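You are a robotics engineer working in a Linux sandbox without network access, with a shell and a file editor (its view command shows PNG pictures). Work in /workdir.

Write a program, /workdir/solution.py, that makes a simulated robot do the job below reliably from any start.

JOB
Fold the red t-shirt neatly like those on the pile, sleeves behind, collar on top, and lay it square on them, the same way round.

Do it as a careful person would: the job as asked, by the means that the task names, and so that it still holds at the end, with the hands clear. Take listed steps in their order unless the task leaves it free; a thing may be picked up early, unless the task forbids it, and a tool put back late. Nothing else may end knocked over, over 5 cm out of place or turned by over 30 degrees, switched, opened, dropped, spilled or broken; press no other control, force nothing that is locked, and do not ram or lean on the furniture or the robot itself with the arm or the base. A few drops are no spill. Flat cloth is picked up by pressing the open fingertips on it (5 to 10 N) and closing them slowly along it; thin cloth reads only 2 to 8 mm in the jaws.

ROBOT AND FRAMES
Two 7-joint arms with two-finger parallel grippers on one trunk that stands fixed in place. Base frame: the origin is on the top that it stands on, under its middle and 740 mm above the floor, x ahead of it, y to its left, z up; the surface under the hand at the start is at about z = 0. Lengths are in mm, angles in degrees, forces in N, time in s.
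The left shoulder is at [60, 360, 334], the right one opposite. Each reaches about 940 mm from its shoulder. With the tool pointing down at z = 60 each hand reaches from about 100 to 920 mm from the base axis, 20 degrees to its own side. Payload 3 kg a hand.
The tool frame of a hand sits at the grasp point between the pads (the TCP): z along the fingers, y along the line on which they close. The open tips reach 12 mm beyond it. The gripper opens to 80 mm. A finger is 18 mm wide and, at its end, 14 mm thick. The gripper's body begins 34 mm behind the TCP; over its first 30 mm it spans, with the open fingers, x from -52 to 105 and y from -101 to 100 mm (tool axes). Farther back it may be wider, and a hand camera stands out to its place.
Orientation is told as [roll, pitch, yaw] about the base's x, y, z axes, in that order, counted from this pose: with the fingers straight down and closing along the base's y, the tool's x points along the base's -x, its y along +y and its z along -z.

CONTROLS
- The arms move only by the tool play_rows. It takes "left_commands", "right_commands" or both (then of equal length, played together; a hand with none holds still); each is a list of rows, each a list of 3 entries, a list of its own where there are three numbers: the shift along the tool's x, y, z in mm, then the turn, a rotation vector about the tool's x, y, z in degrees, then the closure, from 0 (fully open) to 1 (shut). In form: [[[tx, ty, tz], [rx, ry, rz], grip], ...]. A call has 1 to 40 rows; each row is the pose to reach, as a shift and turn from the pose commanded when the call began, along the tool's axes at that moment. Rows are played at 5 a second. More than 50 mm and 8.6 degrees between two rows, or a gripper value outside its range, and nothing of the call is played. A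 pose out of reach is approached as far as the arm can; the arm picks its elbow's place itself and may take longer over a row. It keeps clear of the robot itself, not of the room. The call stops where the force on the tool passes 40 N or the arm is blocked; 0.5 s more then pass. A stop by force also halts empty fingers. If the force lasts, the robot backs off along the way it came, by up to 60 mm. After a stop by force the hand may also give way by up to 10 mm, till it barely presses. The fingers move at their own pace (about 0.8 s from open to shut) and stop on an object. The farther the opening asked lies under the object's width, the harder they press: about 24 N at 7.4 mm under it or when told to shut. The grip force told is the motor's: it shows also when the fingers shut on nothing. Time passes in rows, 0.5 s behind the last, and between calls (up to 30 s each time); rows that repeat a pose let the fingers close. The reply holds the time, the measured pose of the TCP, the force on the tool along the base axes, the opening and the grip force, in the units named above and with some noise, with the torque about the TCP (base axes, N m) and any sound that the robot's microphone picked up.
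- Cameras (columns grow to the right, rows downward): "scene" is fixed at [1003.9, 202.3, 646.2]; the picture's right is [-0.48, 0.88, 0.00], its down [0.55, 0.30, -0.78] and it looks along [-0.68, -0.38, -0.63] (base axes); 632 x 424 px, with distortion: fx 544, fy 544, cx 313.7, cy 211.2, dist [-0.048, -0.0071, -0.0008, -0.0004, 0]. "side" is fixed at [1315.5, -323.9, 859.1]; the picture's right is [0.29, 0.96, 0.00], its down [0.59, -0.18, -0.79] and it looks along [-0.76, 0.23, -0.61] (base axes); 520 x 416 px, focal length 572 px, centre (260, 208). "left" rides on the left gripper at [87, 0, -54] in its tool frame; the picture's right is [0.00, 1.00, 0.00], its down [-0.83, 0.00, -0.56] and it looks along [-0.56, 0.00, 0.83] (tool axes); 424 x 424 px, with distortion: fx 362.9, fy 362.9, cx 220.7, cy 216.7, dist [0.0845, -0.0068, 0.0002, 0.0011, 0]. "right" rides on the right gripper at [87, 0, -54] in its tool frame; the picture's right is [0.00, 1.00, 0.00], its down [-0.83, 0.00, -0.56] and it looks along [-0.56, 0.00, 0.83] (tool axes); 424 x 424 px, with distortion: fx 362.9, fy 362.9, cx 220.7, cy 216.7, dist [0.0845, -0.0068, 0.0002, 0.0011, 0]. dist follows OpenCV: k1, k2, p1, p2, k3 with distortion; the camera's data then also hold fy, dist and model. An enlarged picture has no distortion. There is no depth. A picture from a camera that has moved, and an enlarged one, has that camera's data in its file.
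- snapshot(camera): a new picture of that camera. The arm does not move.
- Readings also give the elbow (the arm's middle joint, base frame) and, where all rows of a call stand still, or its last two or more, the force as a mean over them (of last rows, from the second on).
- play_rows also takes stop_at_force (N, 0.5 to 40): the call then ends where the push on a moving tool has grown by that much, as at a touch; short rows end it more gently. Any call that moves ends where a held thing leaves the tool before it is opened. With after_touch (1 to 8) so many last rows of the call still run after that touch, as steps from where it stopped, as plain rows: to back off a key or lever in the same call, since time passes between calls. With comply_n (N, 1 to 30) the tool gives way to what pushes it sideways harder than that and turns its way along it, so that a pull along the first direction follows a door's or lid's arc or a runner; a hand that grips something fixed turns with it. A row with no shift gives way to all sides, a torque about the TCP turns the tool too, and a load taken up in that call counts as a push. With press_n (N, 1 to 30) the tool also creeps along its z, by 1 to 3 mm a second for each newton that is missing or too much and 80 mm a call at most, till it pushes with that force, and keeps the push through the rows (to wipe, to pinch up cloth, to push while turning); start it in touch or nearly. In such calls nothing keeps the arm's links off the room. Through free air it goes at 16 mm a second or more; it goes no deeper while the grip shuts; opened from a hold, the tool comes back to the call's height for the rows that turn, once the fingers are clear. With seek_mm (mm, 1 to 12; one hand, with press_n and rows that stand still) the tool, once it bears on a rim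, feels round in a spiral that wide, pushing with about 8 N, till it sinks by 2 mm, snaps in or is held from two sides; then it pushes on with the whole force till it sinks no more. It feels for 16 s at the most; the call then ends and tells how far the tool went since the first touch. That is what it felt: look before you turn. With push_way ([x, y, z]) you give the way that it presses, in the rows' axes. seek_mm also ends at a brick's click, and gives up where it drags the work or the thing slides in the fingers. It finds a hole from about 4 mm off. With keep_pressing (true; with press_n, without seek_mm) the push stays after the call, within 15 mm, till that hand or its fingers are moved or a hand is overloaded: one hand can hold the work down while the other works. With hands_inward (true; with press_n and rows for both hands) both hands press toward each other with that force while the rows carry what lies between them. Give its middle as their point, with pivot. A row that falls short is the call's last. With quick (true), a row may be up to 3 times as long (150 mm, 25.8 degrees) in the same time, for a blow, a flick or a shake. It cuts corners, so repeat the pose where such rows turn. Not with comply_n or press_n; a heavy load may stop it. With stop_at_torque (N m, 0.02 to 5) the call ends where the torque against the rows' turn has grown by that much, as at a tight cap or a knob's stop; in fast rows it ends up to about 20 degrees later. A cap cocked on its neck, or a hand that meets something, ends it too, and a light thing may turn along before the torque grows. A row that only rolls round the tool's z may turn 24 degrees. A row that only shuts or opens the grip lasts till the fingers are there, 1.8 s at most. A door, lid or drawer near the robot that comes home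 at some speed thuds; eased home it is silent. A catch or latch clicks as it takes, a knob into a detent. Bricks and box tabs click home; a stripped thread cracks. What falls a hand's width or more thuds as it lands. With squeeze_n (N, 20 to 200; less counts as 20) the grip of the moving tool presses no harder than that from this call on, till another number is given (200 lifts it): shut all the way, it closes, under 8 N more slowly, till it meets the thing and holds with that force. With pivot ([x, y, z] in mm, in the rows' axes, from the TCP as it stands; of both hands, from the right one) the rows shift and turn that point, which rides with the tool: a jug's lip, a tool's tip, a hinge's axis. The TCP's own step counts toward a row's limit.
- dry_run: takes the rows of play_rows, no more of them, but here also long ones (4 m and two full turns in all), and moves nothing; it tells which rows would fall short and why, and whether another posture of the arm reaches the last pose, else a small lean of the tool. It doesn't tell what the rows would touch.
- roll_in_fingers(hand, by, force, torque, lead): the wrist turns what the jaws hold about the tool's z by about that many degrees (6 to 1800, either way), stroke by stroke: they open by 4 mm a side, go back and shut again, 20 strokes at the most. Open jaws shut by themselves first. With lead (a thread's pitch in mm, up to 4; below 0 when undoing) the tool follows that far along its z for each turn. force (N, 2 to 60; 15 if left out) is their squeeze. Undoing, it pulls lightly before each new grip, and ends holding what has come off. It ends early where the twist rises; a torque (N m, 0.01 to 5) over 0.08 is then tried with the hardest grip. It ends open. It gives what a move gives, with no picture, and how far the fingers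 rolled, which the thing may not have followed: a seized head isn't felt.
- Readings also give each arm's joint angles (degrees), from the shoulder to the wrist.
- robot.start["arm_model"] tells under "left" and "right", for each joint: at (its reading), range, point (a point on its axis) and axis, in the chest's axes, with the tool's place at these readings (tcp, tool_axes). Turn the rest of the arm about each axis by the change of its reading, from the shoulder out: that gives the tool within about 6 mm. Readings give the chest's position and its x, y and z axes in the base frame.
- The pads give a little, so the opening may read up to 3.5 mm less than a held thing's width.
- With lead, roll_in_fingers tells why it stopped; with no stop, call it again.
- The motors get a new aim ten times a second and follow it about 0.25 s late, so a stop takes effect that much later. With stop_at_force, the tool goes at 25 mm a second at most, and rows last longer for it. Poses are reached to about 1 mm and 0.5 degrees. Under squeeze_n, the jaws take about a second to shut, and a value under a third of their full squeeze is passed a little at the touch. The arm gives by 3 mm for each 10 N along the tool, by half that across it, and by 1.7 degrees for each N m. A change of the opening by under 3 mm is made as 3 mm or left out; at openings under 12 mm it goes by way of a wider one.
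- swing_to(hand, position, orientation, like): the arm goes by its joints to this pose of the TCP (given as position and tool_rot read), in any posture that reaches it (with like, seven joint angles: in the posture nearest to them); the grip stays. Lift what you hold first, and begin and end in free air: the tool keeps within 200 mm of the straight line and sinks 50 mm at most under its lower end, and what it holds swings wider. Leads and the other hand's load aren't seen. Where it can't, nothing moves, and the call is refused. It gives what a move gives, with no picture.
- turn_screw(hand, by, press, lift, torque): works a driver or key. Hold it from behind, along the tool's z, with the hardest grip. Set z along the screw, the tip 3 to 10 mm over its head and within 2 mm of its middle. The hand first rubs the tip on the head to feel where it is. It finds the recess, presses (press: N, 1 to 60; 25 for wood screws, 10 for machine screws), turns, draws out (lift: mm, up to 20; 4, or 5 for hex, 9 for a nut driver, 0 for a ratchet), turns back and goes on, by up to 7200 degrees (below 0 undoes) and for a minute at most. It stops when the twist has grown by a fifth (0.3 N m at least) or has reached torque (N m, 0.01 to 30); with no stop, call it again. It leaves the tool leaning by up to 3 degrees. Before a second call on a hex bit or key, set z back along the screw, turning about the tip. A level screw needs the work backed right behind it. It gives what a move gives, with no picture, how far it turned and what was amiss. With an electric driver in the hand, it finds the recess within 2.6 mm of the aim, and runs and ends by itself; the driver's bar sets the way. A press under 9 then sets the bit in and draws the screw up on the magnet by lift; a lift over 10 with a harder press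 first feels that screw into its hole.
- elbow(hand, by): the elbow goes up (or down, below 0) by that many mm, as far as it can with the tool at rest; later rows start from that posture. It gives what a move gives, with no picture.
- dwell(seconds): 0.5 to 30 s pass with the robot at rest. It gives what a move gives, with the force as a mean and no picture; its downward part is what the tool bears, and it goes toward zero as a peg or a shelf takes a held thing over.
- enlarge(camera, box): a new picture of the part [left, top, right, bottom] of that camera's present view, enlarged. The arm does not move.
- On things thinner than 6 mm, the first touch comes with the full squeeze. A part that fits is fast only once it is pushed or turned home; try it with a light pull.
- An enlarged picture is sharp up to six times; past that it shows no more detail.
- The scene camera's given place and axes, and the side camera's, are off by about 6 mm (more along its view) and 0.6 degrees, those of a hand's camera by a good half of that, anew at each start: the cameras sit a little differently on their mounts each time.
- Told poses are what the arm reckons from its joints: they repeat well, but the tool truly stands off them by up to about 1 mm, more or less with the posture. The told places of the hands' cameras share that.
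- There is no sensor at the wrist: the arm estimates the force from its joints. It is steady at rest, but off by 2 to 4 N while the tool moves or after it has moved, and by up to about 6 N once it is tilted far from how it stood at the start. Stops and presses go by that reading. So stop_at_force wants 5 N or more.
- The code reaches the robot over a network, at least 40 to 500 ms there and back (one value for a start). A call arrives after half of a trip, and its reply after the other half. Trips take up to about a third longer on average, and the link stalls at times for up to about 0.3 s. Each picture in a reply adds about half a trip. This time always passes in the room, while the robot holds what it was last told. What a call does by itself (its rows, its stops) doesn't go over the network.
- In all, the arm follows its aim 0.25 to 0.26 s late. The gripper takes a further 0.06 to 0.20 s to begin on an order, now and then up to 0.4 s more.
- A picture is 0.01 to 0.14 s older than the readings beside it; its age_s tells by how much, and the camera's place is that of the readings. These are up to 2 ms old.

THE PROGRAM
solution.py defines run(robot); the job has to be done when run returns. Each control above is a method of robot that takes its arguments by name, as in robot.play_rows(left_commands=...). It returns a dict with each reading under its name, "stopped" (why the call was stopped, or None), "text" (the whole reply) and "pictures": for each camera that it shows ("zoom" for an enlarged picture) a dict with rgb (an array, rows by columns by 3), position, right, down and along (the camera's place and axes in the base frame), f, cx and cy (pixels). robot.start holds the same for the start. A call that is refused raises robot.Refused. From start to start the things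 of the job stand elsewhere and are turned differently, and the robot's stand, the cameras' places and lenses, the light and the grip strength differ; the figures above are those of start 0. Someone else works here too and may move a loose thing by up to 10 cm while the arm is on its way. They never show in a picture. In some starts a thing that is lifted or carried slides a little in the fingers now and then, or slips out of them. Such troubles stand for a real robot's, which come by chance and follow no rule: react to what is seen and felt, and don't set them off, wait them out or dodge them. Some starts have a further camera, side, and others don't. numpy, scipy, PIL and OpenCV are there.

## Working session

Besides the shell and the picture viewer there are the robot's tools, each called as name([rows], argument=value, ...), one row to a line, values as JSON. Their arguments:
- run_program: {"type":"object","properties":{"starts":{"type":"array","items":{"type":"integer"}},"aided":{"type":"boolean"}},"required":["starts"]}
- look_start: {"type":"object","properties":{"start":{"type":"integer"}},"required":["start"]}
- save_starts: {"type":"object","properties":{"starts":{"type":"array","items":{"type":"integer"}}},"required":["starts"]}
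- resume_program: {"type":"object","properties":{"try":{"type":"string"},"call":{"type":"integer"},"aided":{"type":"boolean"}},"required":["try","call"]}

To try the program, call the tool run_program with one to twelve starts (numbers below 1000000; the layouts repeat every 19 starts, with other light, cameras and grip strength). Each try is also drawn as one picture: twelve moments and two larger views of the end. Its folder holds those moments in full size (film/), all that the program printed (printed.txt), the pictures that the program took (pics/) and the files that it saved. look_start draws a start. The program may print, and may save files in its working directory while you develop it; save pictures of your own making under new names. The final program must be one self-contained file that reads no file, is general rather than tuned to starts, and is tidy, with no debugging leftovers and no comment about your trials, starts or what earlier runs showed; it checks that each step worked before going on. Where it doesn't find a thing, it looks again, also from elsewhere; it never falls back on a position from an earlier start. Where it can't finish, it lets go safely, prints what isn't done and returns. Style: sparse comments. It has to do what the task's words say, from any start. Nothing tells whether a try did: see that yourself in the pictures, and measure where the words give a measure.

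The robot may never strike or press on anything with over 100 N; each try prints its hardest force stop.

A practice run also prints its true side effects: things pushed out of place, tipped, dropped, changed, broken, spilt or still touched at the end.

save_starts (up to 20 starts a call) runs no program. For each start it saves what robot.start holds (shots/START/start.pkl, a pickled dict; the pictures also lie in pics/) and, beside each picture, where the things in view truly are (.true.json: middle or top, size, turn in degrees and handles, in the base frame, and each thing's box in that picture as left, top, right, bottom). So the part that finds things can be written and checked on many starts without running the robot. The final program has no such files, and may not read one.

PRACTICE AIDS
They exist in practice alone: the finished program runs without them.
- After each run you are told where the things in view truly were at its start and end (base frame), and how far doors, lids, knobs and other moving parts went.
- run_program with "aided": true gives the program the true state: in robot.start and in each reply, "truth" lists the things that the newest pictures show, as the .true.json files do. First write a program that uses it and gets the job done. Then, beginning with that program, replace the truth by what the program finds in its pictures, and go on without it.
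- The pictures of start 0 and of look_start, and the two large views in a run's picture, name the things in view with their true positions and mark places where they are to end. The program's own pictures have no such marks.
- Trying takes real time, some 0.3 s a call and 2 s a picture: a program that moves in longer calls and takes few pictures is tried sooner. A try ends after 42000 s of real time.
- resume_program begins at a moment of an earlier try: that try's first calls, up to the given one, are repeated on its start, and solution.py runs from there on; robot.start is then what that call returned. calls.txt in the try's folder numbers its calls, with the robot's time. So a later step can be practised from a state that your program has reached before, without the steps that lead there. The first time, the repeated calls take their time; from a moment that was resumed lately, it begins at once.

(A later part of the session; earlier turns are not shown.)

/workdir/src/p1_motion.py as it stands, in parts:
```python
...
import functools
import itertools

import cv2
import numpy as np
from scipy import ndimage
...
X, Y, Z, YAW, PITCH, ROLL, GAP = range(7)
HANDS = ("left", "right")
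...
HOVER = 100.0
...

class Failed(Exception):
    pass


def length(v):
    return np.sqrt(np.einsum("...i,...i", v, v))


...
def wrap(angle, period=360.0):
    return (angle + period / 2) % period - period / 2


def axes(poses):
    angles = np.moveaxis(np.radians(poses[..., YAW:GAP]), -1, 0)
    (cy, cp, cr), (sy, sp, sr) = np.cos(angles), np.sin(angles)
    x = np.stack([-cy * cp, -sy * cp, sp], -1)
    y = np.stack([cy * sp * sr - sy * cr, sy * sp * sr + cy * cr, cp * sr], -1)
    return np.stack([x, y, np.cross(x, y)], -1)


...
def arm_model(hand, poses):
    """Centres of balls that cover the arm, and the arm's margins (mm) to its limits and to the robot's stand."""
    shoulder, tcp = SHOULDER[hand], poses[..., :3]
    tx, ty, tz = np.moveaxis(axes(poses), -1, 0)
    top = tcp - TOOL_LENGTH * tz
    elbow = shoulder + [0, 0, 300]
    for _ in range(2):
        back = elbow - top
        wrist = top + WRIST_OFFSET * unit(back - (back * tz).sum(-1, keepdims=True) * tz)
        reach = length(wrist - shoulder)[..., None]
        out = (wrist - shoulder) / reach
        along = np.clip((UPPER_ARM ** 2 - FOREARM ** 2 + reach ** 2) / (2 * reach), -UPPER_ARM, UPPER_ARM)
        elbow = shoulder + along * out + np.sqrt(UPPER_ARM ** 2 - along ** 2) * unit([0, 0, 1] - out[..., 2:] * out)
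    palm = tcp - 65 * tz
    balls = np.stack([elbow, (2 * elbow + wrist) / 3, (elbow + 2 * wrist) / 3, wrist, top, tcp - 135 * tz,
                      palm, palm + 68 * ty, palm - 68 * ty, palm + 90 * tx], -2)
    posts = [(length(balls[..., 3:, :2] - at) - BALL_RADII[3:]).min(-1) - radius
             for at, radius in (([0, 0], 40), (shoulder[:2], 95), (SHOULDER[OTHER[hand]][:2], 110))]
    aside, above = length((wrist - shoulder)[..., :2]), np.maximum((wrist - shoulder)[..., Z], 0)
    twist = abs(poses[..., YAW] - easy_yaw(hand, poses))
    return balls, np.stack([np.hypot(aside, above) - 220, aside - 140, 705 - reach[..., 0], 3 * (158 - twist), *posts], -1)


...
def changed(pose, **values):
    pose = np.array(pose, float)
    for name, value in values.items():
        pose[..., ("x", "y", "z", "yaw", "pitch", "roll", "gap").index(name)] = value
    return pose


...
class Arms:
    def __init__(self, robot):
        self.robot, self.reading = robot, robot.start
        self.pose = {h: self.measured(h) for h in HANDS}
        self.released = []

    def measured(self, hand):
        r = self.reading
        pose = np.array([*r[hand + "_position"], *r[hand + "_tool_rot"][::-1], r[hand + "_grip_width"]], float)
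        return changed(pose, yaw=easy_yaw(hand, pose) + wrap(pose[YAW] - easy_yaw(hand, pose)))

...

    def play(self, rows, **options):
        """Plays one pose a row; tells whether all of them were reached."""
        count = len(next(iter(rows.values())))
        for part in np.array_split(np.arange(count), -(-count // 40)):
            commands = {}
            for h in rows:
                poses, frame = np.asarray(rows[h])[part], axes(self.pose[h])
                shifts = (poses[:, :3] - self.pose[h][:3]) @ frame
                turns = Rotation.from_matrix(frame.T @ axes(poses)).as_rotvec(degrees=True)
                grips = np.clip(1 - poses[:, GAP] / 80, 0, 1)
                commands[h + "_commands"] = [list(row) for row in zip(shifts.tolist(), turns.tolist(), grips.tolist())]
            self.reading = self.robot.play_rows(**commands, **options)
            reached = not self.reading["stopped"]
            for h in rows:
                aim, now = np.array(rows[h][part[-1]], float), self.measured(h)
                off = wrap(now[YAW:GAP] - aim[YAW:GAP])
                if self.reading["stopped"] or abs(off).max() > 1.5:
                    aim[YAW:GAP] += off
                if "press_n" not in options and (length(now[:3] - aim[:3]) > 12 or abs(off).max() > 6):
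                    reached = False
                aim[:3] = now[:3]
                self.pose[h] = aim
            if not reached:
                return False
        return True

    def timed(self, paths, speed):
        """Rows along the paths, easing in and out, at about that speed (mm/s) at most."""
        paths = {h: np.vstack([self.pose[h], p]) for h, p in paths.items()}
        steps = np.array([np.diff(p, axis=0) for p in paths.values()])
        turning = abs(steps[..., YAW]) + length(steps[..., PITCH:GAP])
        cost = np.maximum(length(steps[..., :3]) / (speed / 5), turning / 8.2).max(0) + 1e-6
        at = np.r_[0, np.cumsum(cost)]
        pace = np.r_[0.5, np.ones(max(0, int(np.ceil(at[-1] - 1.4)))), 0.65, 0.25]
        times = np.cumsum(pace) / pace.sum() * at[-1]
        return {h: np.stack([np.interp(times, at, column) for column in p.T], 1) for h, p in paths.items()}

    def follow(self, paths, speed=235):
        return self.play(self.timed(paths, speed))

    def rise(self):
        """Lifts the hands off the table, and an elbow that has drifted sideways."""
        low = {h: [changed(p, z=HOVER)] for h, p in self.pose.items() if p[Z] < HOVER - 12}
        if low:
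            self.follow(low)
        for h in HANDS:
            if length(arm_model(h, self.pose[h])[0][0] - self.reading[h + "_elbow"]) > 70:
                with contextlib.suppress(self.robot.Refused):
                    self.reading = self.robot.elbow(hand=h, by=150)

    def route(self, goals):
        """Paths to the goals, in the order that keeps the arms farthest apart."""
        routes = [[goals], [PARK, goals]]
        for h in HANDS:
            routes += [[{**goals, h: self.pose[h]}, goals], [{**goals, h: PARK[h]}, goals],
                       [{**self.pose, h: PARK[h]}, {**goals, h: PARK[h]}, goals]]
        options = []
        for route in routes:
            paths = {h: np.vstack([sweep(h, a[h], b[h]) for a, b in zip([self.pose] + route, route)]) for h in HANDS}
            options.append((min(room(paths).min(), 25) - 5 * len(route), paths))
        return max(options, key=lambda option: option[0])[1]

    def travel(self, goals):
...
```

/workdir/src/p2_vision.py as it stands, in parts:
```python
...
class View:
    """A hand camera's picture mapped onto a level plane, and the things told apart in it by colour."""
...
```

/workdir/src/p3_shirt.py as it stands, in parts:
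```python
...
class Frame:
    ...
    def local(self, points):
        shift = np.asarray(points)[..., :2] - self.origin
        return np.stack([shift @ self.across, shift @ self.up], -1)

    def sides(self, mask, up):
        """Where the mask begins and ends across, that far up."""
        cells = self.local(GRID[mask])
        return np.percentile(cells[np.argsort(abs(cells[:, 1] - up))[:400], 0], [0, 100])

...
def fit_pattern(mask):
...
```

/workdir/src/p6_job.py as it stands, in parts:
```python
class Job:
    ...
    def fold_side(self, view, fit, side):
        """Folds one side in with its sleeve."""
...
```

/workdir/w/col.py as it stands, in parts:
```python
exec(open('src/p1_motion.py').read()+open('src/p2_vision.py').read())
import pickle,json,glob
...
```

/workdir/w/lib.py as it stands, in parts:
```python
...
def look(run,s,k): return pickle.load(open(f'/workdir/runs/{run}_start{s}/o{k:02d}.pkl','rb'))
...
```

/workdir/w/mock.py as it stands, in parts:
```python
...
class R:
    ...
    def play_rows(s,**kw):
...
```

View /workdir/w/a.jpg

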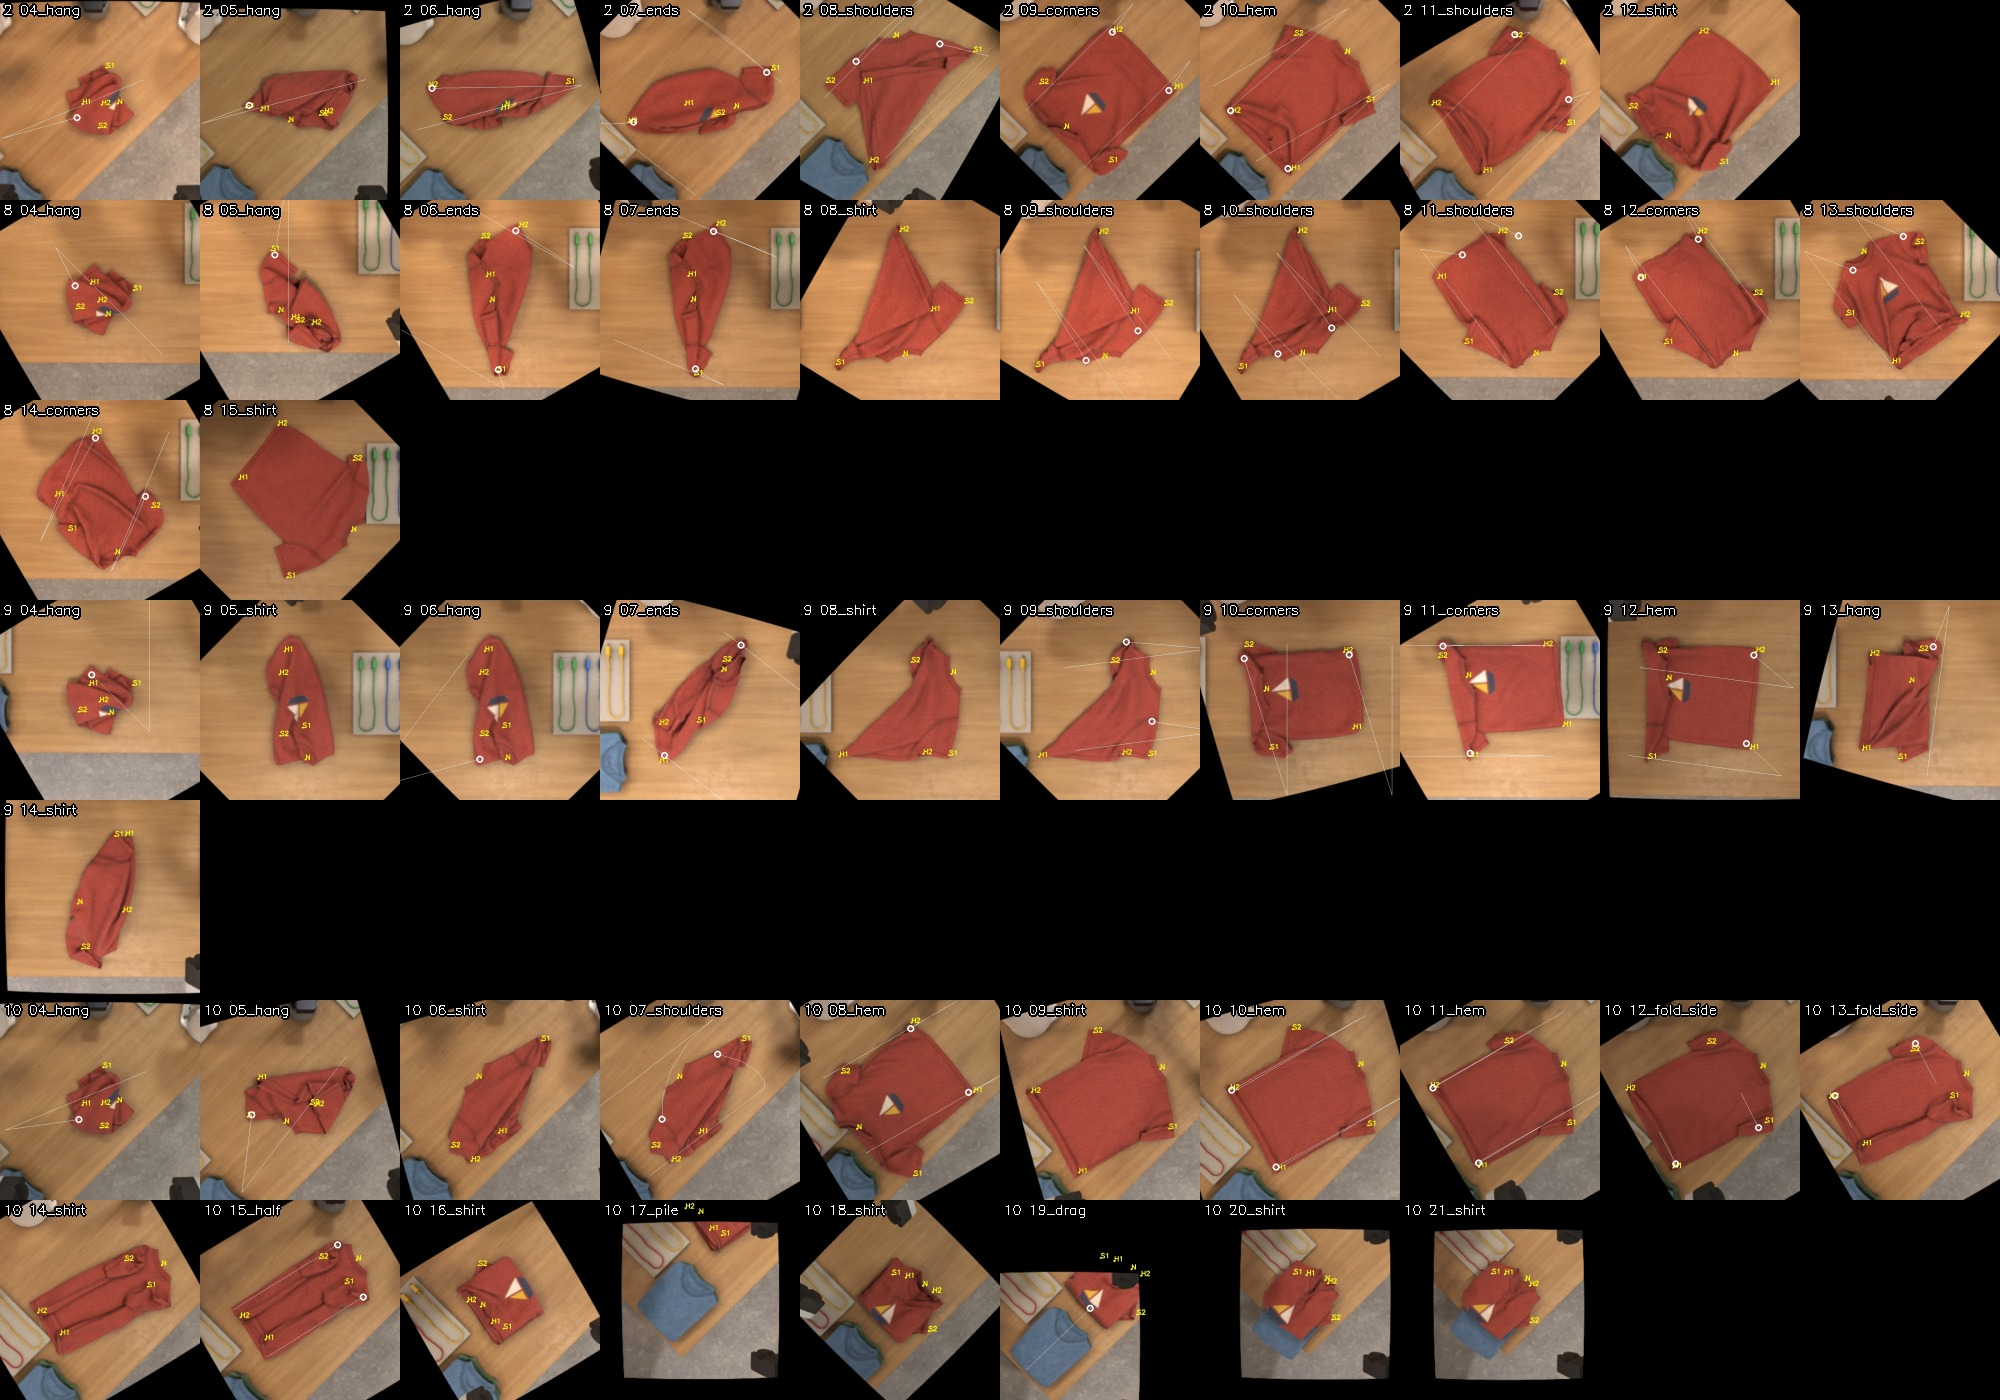

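```bash
cd /workdir; cat > w/t20.py <<'E'
exec(open('/workdir/w/lib.py').read())
for s in (0,1,3,4,5,6,7,10,11):
    fs=sorted(glob.glob(f'runs/008_start{s}/v*fold_side.jpg')); ks=[int(f.split('/v')[1][:2]) for f in fs]
    print('start',s,'brush',(45,15,45)[s%3],ks)
    for k in ks+[ks[-1]+1]:
        o=look('008',s,k); v=View(o['pic'],o['level']); t=o['truth']
        if k==ks[0]: fit=fit_pattern(v.shirt)[0]
        n=fit.local(np.array(t['neck']))
        print('  ',k,'neck',n.round(),[fit.sides(v.shirt,y).round().tolist() for y in (35,130,250,337,385)],[fit.local(np.array(c)).round().tolist() for c in t['own_corners']])
E
python w/t20.py; cat w/tplan.py | head -40
```

```text
start 0 brush 45 [10, 11]
   10 neck [ -5. 427.] [[-154.0, 160.0], [-156.0, 158.0], [-157.0, 197.0], [-242.0, 236.0], [-168.0, 152.0]] [[151.0, 10.0], [-144.0, 14.0], [-240.0, 341.0], [232.0, 342.0]]
   11 neck [ -2. 424.] [[-154.0, 70.0], [-156.0, 82.0], [-195.0, 85.0], [-242.0, 88.0], [-170.0, 92.0]] [[-9.0, 26.0], [-143.0, 12.0], [-240.0, 340.0], [-25.0, 332.0]]
   12 neck [ -3. 423.] [[-76.0, 84.0], [-80.0, 86.0], [-81.0, 87.0], [-82.0, 90.0], [-78.0, 92.0]] [[19.0, 15.0], [-7.0, 6.0], [33.0, 334.0], [-18.0, 329.0]]
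start 1 brush 15 [15, 16]
   15 neck [ -1. 429.] [[-152.0, 154.0], [-157.0, 161.0], [-159.0, 198.0], [-240.0, 241.0], [-173.0, 159.0]] [[161.0, 21.0], [-146.0, 59.0], [-236.0, 349.0], [232.0, 344.0]]
   16 neck [  1. 428.] [[-150.0, 94.0], [-157.0, 91.0], [-158.0, 90.0], [-240.0, 90.0], [-171.0, 90.0]] [[45.0, 20.0], [-145.0, 58.0], [-236.0, 349.0], [-23.0, 339.0]]
   17 neck [ -4. 426.] [[-79.0, 95.0], [-84.0, 92.0], [-81.0, 90.0], [-80.0, 90.0], [-91.0, 88.0]] [[44.0, 19.0], [-19.0, 47.0], [34.0, 336.0], [-23.0, 339.0]]
start 3 brush 45 [11, 12]
   11 neck [  0. 429.] [[-152.0, 162.0], [-159.0, 156.0], [-162.0, 158.0], [-188.0, 183.0], [-155.0, 173.0]] [[161.0, 17.0], [-148.0, 15.0], [-154.0, 309.0], [139.0, 366.0]]
   12 neck [  3. 427.] [[-154.0, 73.0], [-159.0, 79.0], [-162.0, 97.0], [-186.0, 107.0], [-157.0, 112.0]] [[3.0, 19.0], [-149.0, 12.0], [-154.0, 309.0], [-3.0, 365.0]]
   13 neck [  2. 427.] [[-100.0, 82.0], [-104.0, 90.0], [-94.0, 100.0], [-88.0, 110.0], [-87.0, 116.0]] [[24.0, 15.0], [-50.0, 8.0], [-70.0, 316.0], [14.0, 363.0]]
start 4 brush 15 [11, 12]
   11 neck [ -7. 421.] [[-152.0, 154.0], [-156.0, 158.0], [-197.0, 180.0], [-226.0, 189.0], [-171.0, 147.0]] [[142.0, 7.0], [-146.0, 2.0], [-235.0, 323.0], [173.0, 306.0]]
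   12 neck [ -7. 421.] [[-155.0, 77.0], [-158.0, 88.0], [-199.0, 91.0], [-232.0, 92.0], [-179.0, 88.0]] [[24.0, 7.0], [-146.0, 2.0], [-235.0, 323.0], [82.0, 323.0]]
   13 neck [ -6. 421.] [[-81.0, 82.0], [-94.0, 91.0], [-96.0, 93.0], [-96.0, 95.0], [-96.0, 93.0]] [[28.0, 5.0], [-31.0, 11.0], [-7.0, 326.0], [92.0, 316.0]]
start 5 brush 45 [9, 10]
   9 neck [ -1. 430.] [[-153.0, 153.0], [-157.0, 157.0], [-162.0, 162.0], [-196.0, 202.0], [-158.0, 160.0]] [[156.0, 7.0], [-148.0, 7.0], [-185.0, 299.0], [183.0, 354.0]]
   10 neck [  2. 428.] [[-151.0, 72.0], [-157.0, 85.0], [-162.0, 90.0], [-197.0, 96.0], [-158.0, 99.0]] [[1.0, 11.0], [-152.0, 6.0], [-185.0, 298.0], [-14.0, 352.0]]
   11 neck [ 11. 426.] [[-72.0, 77.0], [-77.0, 88.0], [-77.0, 96.0], [-74.0, 106.0], [-72.0, 111.0]] [[39.0, 11.0], [8.0, 9.0], [-14.0, 305.0], [40.0, 359.0]]
start 6 brush 45 [10, 11]
   10 neck [ -2. 423.] [[-155.0, 157.0], [-161.0, 159.0], [-205.0, 161.0], [-193.0, 209.0], [-159.0, 172.0]] [[147.0, 14.0], [-150.0, 35.0], [-154.0, 316.0], [204.0, 319.0]]
   11 neck [ -1. 422.] [[-152.0, 81.0], [-159.0, 88.0], [-203.0, 85.0], [-191.0, 86.0], [-156.0, 87.0]] [[19.0, 16.0], [-149.0, 35.0], [-154.0, 315.0], [10.0, 317.0]]
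   12 neck [ -2. 422.] [[-67.0, 90.0], [-81.0, 92.0], [-88.0, 88.0], [-89.0, 86.0], [-85.0, 87.0]] [[31.0, 13.0], [-4.0, 36.0], [-54.0, 337.0], [54.0, 321.0]]
start 7 brush 15 [12, 13]
   12 neck [ -3. 430.] [[-160.0, 159.0], [-161.0, 157.0], [-203.0, 159.0], [-242.0, 188.0], [-163.0, 175.0]] [[154.0, 14.0], [-155.0, -1.0], [-233.0, 340.0], [145.0, 358.0]]
   13 neck [ -0. 428.] [[-157.0, 80.0], [-159.0, 84.0], [-199.0, 91.0], [-236.0, 97.0], [-156.0, 97.0]] [[1.0, 16.0], [-154.0, -2.0], [-233.0, 340.0], [11.0, 355.0]]
   14 neck [ -2. 424.] [[-70.0, 86.0], [-78.0, 90.0], [-80.0, 95.0], [-87.0, 101.0], [-90.0, 98.0]] [[4.0, 12.0], [-6.0, 5.0], [3.0, 324.0], [12.0, 353.0]]
start 10 brush 15 [12, 13]
   12 neck [ -9. 432.] [[-151.0, 156.0], [-158.0, 157.0], [-155.0, 154.0], [-186.0, 179.0], [-158.0, 164.0]] [[147.0, 36.0], [-143.0, 16.0], [-156.0, 316.0], [153.0, 364.0]]
   13 neck [ -7. 430.] [[-156.0, 103.0], [-161.0, 106.0], [-194.0, 106.0], [-191.0, 110.0], [-162.0, 122.0]] [[41.0, 40.0], [-142.0, 15.0], [-155.0, 315.0], [35.0, 359.0]]
   14 neck [ -7. 429.] [[-97.0, 104.0], [-101.0, 107.0], [-100.0, 108.0], [-98.0, 110.0], [-94.0, 122.0]] [[42.0, 40.0], [-53.0, 7.0], [-74.0, 332.0], [34.0, 357.0]]
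start 11 brush 45 [11, 12]
   11 neck [ -7. 426.] [[-157.0, 157.0], [-159.0, 159.0], [-154.0, 156.0], [-185.0, 187.0], [-151.0, 157.0]] [[139.0, 11.0], [-145.0, 3.0], [-159.0, 312.0], [169.0, 322.0]]
   12 neck [ -6. 425.] [[-153.0, 85.0], [-155.0, 93.0], [-184.0, 94.0], [-181.0, 89.0], [-147.0, 95.0]] [[8.0, 13.0], [-144.0, 2.0], [-159.0, 311.0], [77.0, 326.0]]
   13 neck [ -3. 425.] [[-95.0, 87.0], [-89.0, 93.0], [-82.0, 96.0], [-79.0, 89.0], [-71.0, 97.0]] [[17.0, 11.0], [-55.0, 4.0], [-39.0, 313.0], [83.0, 326.0]]
exec(open('/workdir/w/lib.py').read())
import time
def freemap(o,ang):
    c,s=np.cos(np.radians(ang)),np.sin(np.radians(ang))
    T=GRID@np.array([[c,-s],[s,c]])+o
    x,y=T[...,0],T[...,1]
    box=lambda a,b,c,d:(x>a)&(x<b)&(y>c)&(y<d)
    f=box(-150,735,-630,670)&~box(235,495,-515,-345)&~box(235,495,285,455)&~box(520,713,-563,-333)
    for at,r in(([0,0],50),([60,360],90),([60,-360],90)): f&=length(GRID-at)>r
    return f
if __name__=='__main__':
  for o,ang in [((0,0),0),((0,-100),0),((50,-50),0),((50,100),0),((350,200),45)]:
    cl=depth_in(freemap(np.array(o),ang))
    t=time.time()
    F,c=placements(cl,PATTERN)
    r=folding_room(F,185)
    sc=np.minimum(r,c)
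    print(o,time.time()-t,c.min(),c.max())
    for a in range(-180,180,30):
        m=np.where(abs(wrap(F.angle-a))<=15,sc,-999); i=m.argmax()
        if m[i]>-40: print('   ',F.angle[i],F.origin[i].round(),round(r[i]),round(c[i]))
```

```bash
cd /workdir; grep -h '!!\[' runs/00[78]_*/log.txt | sed 's/.*!!//' | sed 's/[0-9]\+\(\.[0-9]\)\?/N/g' | sort | uniq -c | sort -rn | cut -c1-330 | head -30; grep -h -B3 -A2 'other arm' runs/008_*/log.txt | cut -c1-330 | head -50
```

```text
      6 ['left hand out of reach, approached as far as the arm can: row N (row N: the arm would meet the other arm; short by N mm and N degrees)']
      3 ['stopped in row N (right hand): the force on the tool passed its limit at N N (the readings are from after the stop); the commanded pose is now the measured one']
      3 ['stopped in row N (left hand): the force on the tool passed its limit at N N (the readings are from after the stop); the commanded pose is now the measured one']
      3 ['left hand out of reach, approached as far as the arm can: row N (row N: joint N at its end (N is at the shoulder); short by N mm and N degrees)']
      1 ['stopped in row N (right hand): the held thing left the tool; the commanded pose is now the measured one']
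      1 ['stopped in row N (left hand): the arm was blocked (arm near the other arm); the commanded pose is now the measured one']
      1 ['right hand out of reach, approached as far as the arm can: row N (row N: the arm would meet the other arm; short by N mm and N degrees)']
      1 ['right hand out of reach, approached as far as the arm can: row N (row N: joint N at its end (N is at the shoulder); short by N mm and N degrees)']
      1 ['left hand out of reach, approached as far as the arm can: row N (row N: the arm would meet the other arm; short by N mm and N degrees)', 'the right wrist leant on something, up to N N']
 #86 pinch n6 R2813 t256.1 l[569, -79] z17.9 w3.1 F0 r[384, -263] z19.9 w3.8 F2 
 #87 tauten n3 R2855 t257.6 l[569, -79] z69.5 w3.1 F-0 r[383, -263] z70.2 w3.8 F1 
 #88 tauten n1 R2890 t258.6 l[574, -74] z70.2 w3.1 F-0 r[379, -267] z70.3 w3.8 F2 
 #89 carry n34 R3141 t267.6 l[516, -122] z50.0 w3.1 F-0 r[293, -286] z36.0 w3.7 F2 !!['left hand out of reach, approached as far as the arm can: row 32 (row 32: the arm would meet the other arm; short by 34.0 mm and 0.0 degrees)', 'the right wrist leant on something, up to 7 N']
 #90 let_go n10 R3203 t270.4 l[524, -136] z125.9 w30.1 F1 r[300, -300] z112.8 w29.8 F2 
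 !! carry failed
--
 #98 press n5 R3231 t268.0 l[432, 199] z18.0 w31.2 F1 r[512, 95] z19.9 w27.8 F6 
 #99 press n3 R3284 t270.0 l[433, 199] z15.6 w31.0 F7 
 #100 pinch n6 R3351 t272.1 l[418, 186] z19.7 w1.8 F0 r[497, 82] z24.2 w3.2 F0 
 #101 carry n9 R3404 t274.0 l[380, 107] z80.5 w1.8 F0 r[463, -2] z76.0 w3.2 F-0 !!['left hand out of reach, approached as far as the arm can: row 5 (row 5: the arm would meet the other arm; short by 11.0 mm and 0.0 degrees)']
 #102 let_go n10 R3461 t276.8 l[360, 66] z156.8 w29.8 F-1 r[445, -43] z152.6 w30.4 F-1 
 !! carry failed
--
>> carry half 18 {'l': [[251, 29, 14, -98, -8], [628, -24, 33, -98, -8]], 'r': [[235, -102, 14, 82, -10], [607, -154, 33, 82, -8]]}
 #101 rise elbow[-12, -358, 653] R2745 t264.6 r[364, 12] z503.7 w78.9 F1 ['right hand out of reach, approached as far as the arm can: row 1']
 #102 travel n18 R2762 t269.0 l[252, 28] z99.5 w31.3 F1 r[236, -102] z100.6 w29.9 F2 
 #103 pinch n6 R2775 t272.1 l[251, 30] z49.7 w31.3 F0 r[234, -103] z41.3 w29.9 F2 !!['left hand out of reach, approached as far as the arm can: row 3 (row 3: the arm would meet the other arm; short by 8.0 mm and 0.0 degrees)']
 #104 let_go n10 R2787 t275.5 l[251, 29] z126.3 w29.8 F-2 r[234, -103] z117.3 w29.9 F-1 
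 !! carry failed
--
 #90 press n5 R3259 t276.2 l[298, 32] z16.6 w31.2 F2 r[581, 8] z14.5 w29.1 F8 
 #91 press n3 R3299 t277.6 l[298, 32] z15.2 w31.2 F5 
 #92 pinch n6 R3358 t279.6 l[296, 13] z19.3 w2.4 F-2 r[579, -12] z17.2 w2.4 F-1 
 #93 carry n28 R3436 t281.6 l[297, 29] z188.1 w2.4 F-1 r[580, 7] z211.1 w2.4 F-2 !!['left hand out of reach, approached as far as the arm can: row 5 (row 5: the arm would meet the other arm; short by 23.0 mm and 0.0 degrees)']
 #94 carry n16 R3541 t285.6 l[340, -316] z35.8 w2.4 F-0 r[623, -353] z35.3 w2.4 F0 
 #95 let_go n10 R3587 t288.4 l[338, -332] z112.3 w30.6 F-1 r[621, -368] z110.8 w30.0 F-2 
```

```bash
cd /workdir; python - <<'E'
import re
f='src/p1_motion.py'; s=open(f).read()
s=s.replace('''import itertools

import cv2''','''import itertools
import re

import cv2''')
s=s.replace('''class Failed(Exception):
    pass
''','''class Failed(Exception):
    """The job cannot go on."""


class Untidy(Failed):
    """The shirt has to be spread out and folded anew."""
''')
s=s.replace('''    return balls, np.stack([np.hypot(aside, above) - 220, aside - 140, 705 - reach[..., 0], 3 * (158 - twist), *posts], -1)''',
'''    touch = length((tcp - shoulder)[..., :2]) + 3 * tcp[..., Z] - 297
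    return balls, np.stack([np.hypot(aside, above) - 220, aside - 140, 705 - reach[..., 0], 3 * (158 - twist), touch, *posts], -1)''')
a=s.index('    def play(self, rows'); b=s.index('    def timed(')
s=s[:a]+'''    def play(self, rows, **options):
        """Plays one pose a row; tells whether all of them were reached."""
        count = len(next(iter(rows.values())))
        for part in np.array_split(np.arange(count), -(-count // 40)):
            commands = {}
            for h in rows:
                poses, frame = np.asarray(rows[h])[part], axes(self.pose[h])
                shifts = (poses[:, :3] - self.pose[h][:3]) @ frame
                turns = Rotation.from_matrix(frame.T @ axes(poses)).as_rotvec(degrees=True)
                grips = np.clip(1 - poses[:, GAP] / 80, 0, 1)
                commands[h + "_commands"] = [list(row) for row in zip(shifts.tolist(), turns.tolist(), grips.tolist())]
            self.reading = self.robot.play_rows(**commands, **options)
            reached = not self.reading["stopped"]
            for h in rows:
                aim, now = np.array(rows[h][part[-1]], float), self.measured(h)
                off = wrap(now[YAW:GAP] - aim[YAW:GAP])
                if self.reading["stopped"] or abs(off).max() > 1.5:
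                    aim[YAW:GAP] += off
                if "press_n" not in options and (length(now[:3] - aim[:3]) > 12 or abs(off).max() > 6):
                    reached = False
                aim[:3] = now[:3]
                self.pose[h] = aim
            if not reached:
                self.last_row = part[0] + max(map(int, re.findall(r"row (\\d+)", self.reading["text"])), default=len(part)) - 1
                return False
        return True

'''+s[b:]
a=s.index('    def follow(self'); b=s.index('    def route(')
s=s[:a]+'''    def follow(self, paths, speed=235):
        """Goes along the paths; where the arms get in each other's way, goes on in smaller steps."""
        for share in (1, 0.5, 0.25):
            rows = self.timed(paths, speed * share)
            if self.play(rows):
                return True
            if self.reading["stopped"]:
                break
            paths = {h: r[min(self.last_row, len(r) - 1):] for h, r in rows.items()}
            self.lift_elbows()
        return False

    def lift_elbows(self):
        for h in HANDS:
            if length(arm_model(h, self.pose[h])[0][0] - self.reading[h + "_elbow"]) > 70:
                with contextlib.suppress(self.robot.Refused):
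                    self.reading = self.robot.elbow(hand=h, by=150)

    def rise(self):
        low = {h: [changed(p, z=HOVER)] for h, p in self.pose.items() if p[Z] < HOVER - 12}
        if low:
            self.follow(low)
        self.lift_elbows()

'''+s[b:]
s=s.replace('''        self.released = []
''','''        self.released, self.last_row = [], 0
''')
open(f,'w').write(s)
E
grep -h 'stops so far' -r runs/014_start0/*.txt runs/008_start2/*.txt | head -3; grep -c . runs/008_start2/calls.txt; ls runs/008_start2 | head -60 | tr '\n' ' '; grep -h 'stops so' -r runs --include=*.txt | sed 's/[0-9]\+/N/g' | sort | uniq -c | sort -rn | head -5 | cut -c1-400
```

```text
103
calls.txt film film.png full.jsonl log.txt o01.pkl o02.pkl o03.pkl o04.pkl o05.pkl o06.pkl o07.pkl o08.pkl o09.pkl o10.pkl o11.pkl o12.pkl pics printed.txt solution.py v01_survey.jpg v02_survey.jpg v03_survey.jpg v04_hang.jpg v05_hang.jpg v06_hang.jpg v07_ends.jpg v08_shoulders.jpg v09_corners.jpg v10_hem.jpg v11_shoulders.jpg v12_shirt.jpg       2 == up real N t N.N [([N.N, N.N, N.N], N.N, [N, N, N]), ([N.N, -N.N, N.N], N.N, [N, N, -N])] [[N, N, N], [N, N, N], [N, -N, N], [N, -N, N]] [N, -N, N] N.N N.N ['stops so far: N, the hardest at N N']
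      1 == up real N t N.N [([N.N, N.N, N.N], N.N, [N, N, N]), ([N.N, -N.N, N.N], N.N, [N, N, -N])] [[N, -N, N], [N, N, N], [N, N, N], [N, -N, N]] [N, -N, N] N.N N.N ['stops so far: N, the hardest at N N']
      1 == up real N t N.N [([N.N, N.N, N.N], N.N, [N, N, N]), ([N.N, -N.N, N.N], N.N, [-N, N, -N])] [[N, N, N], [N, N, N], [N, -N, N], [N, -N, N]] [N, -N, N] N.N N.N ['stops so far: N, the hardest at N N']
      1 == up real N t N.N [([N.N, N.N, N.N], N.N, [N, -N, N]), ([N.N, -N.N, N.N], N.N, [-N, N, -N])] [[N, -N, N], [N, N, N], [N, N, N], [N, -N, N]] [N, -N, N] N.N N.N ['stops so far: N, the hardest at N N']
      1 == up real N t N.N [([N.N, N.N, N.N], N.N, [N, -N, N]), ([N.N, -N.N, N.N], N.N, [-N, N, -N])] [[N, -N, N], [N, -N, N], [N, N, N], [N, -N, N]] [N, N, N] N.N N.N ['stops so far: N, the hardest at N N']
```

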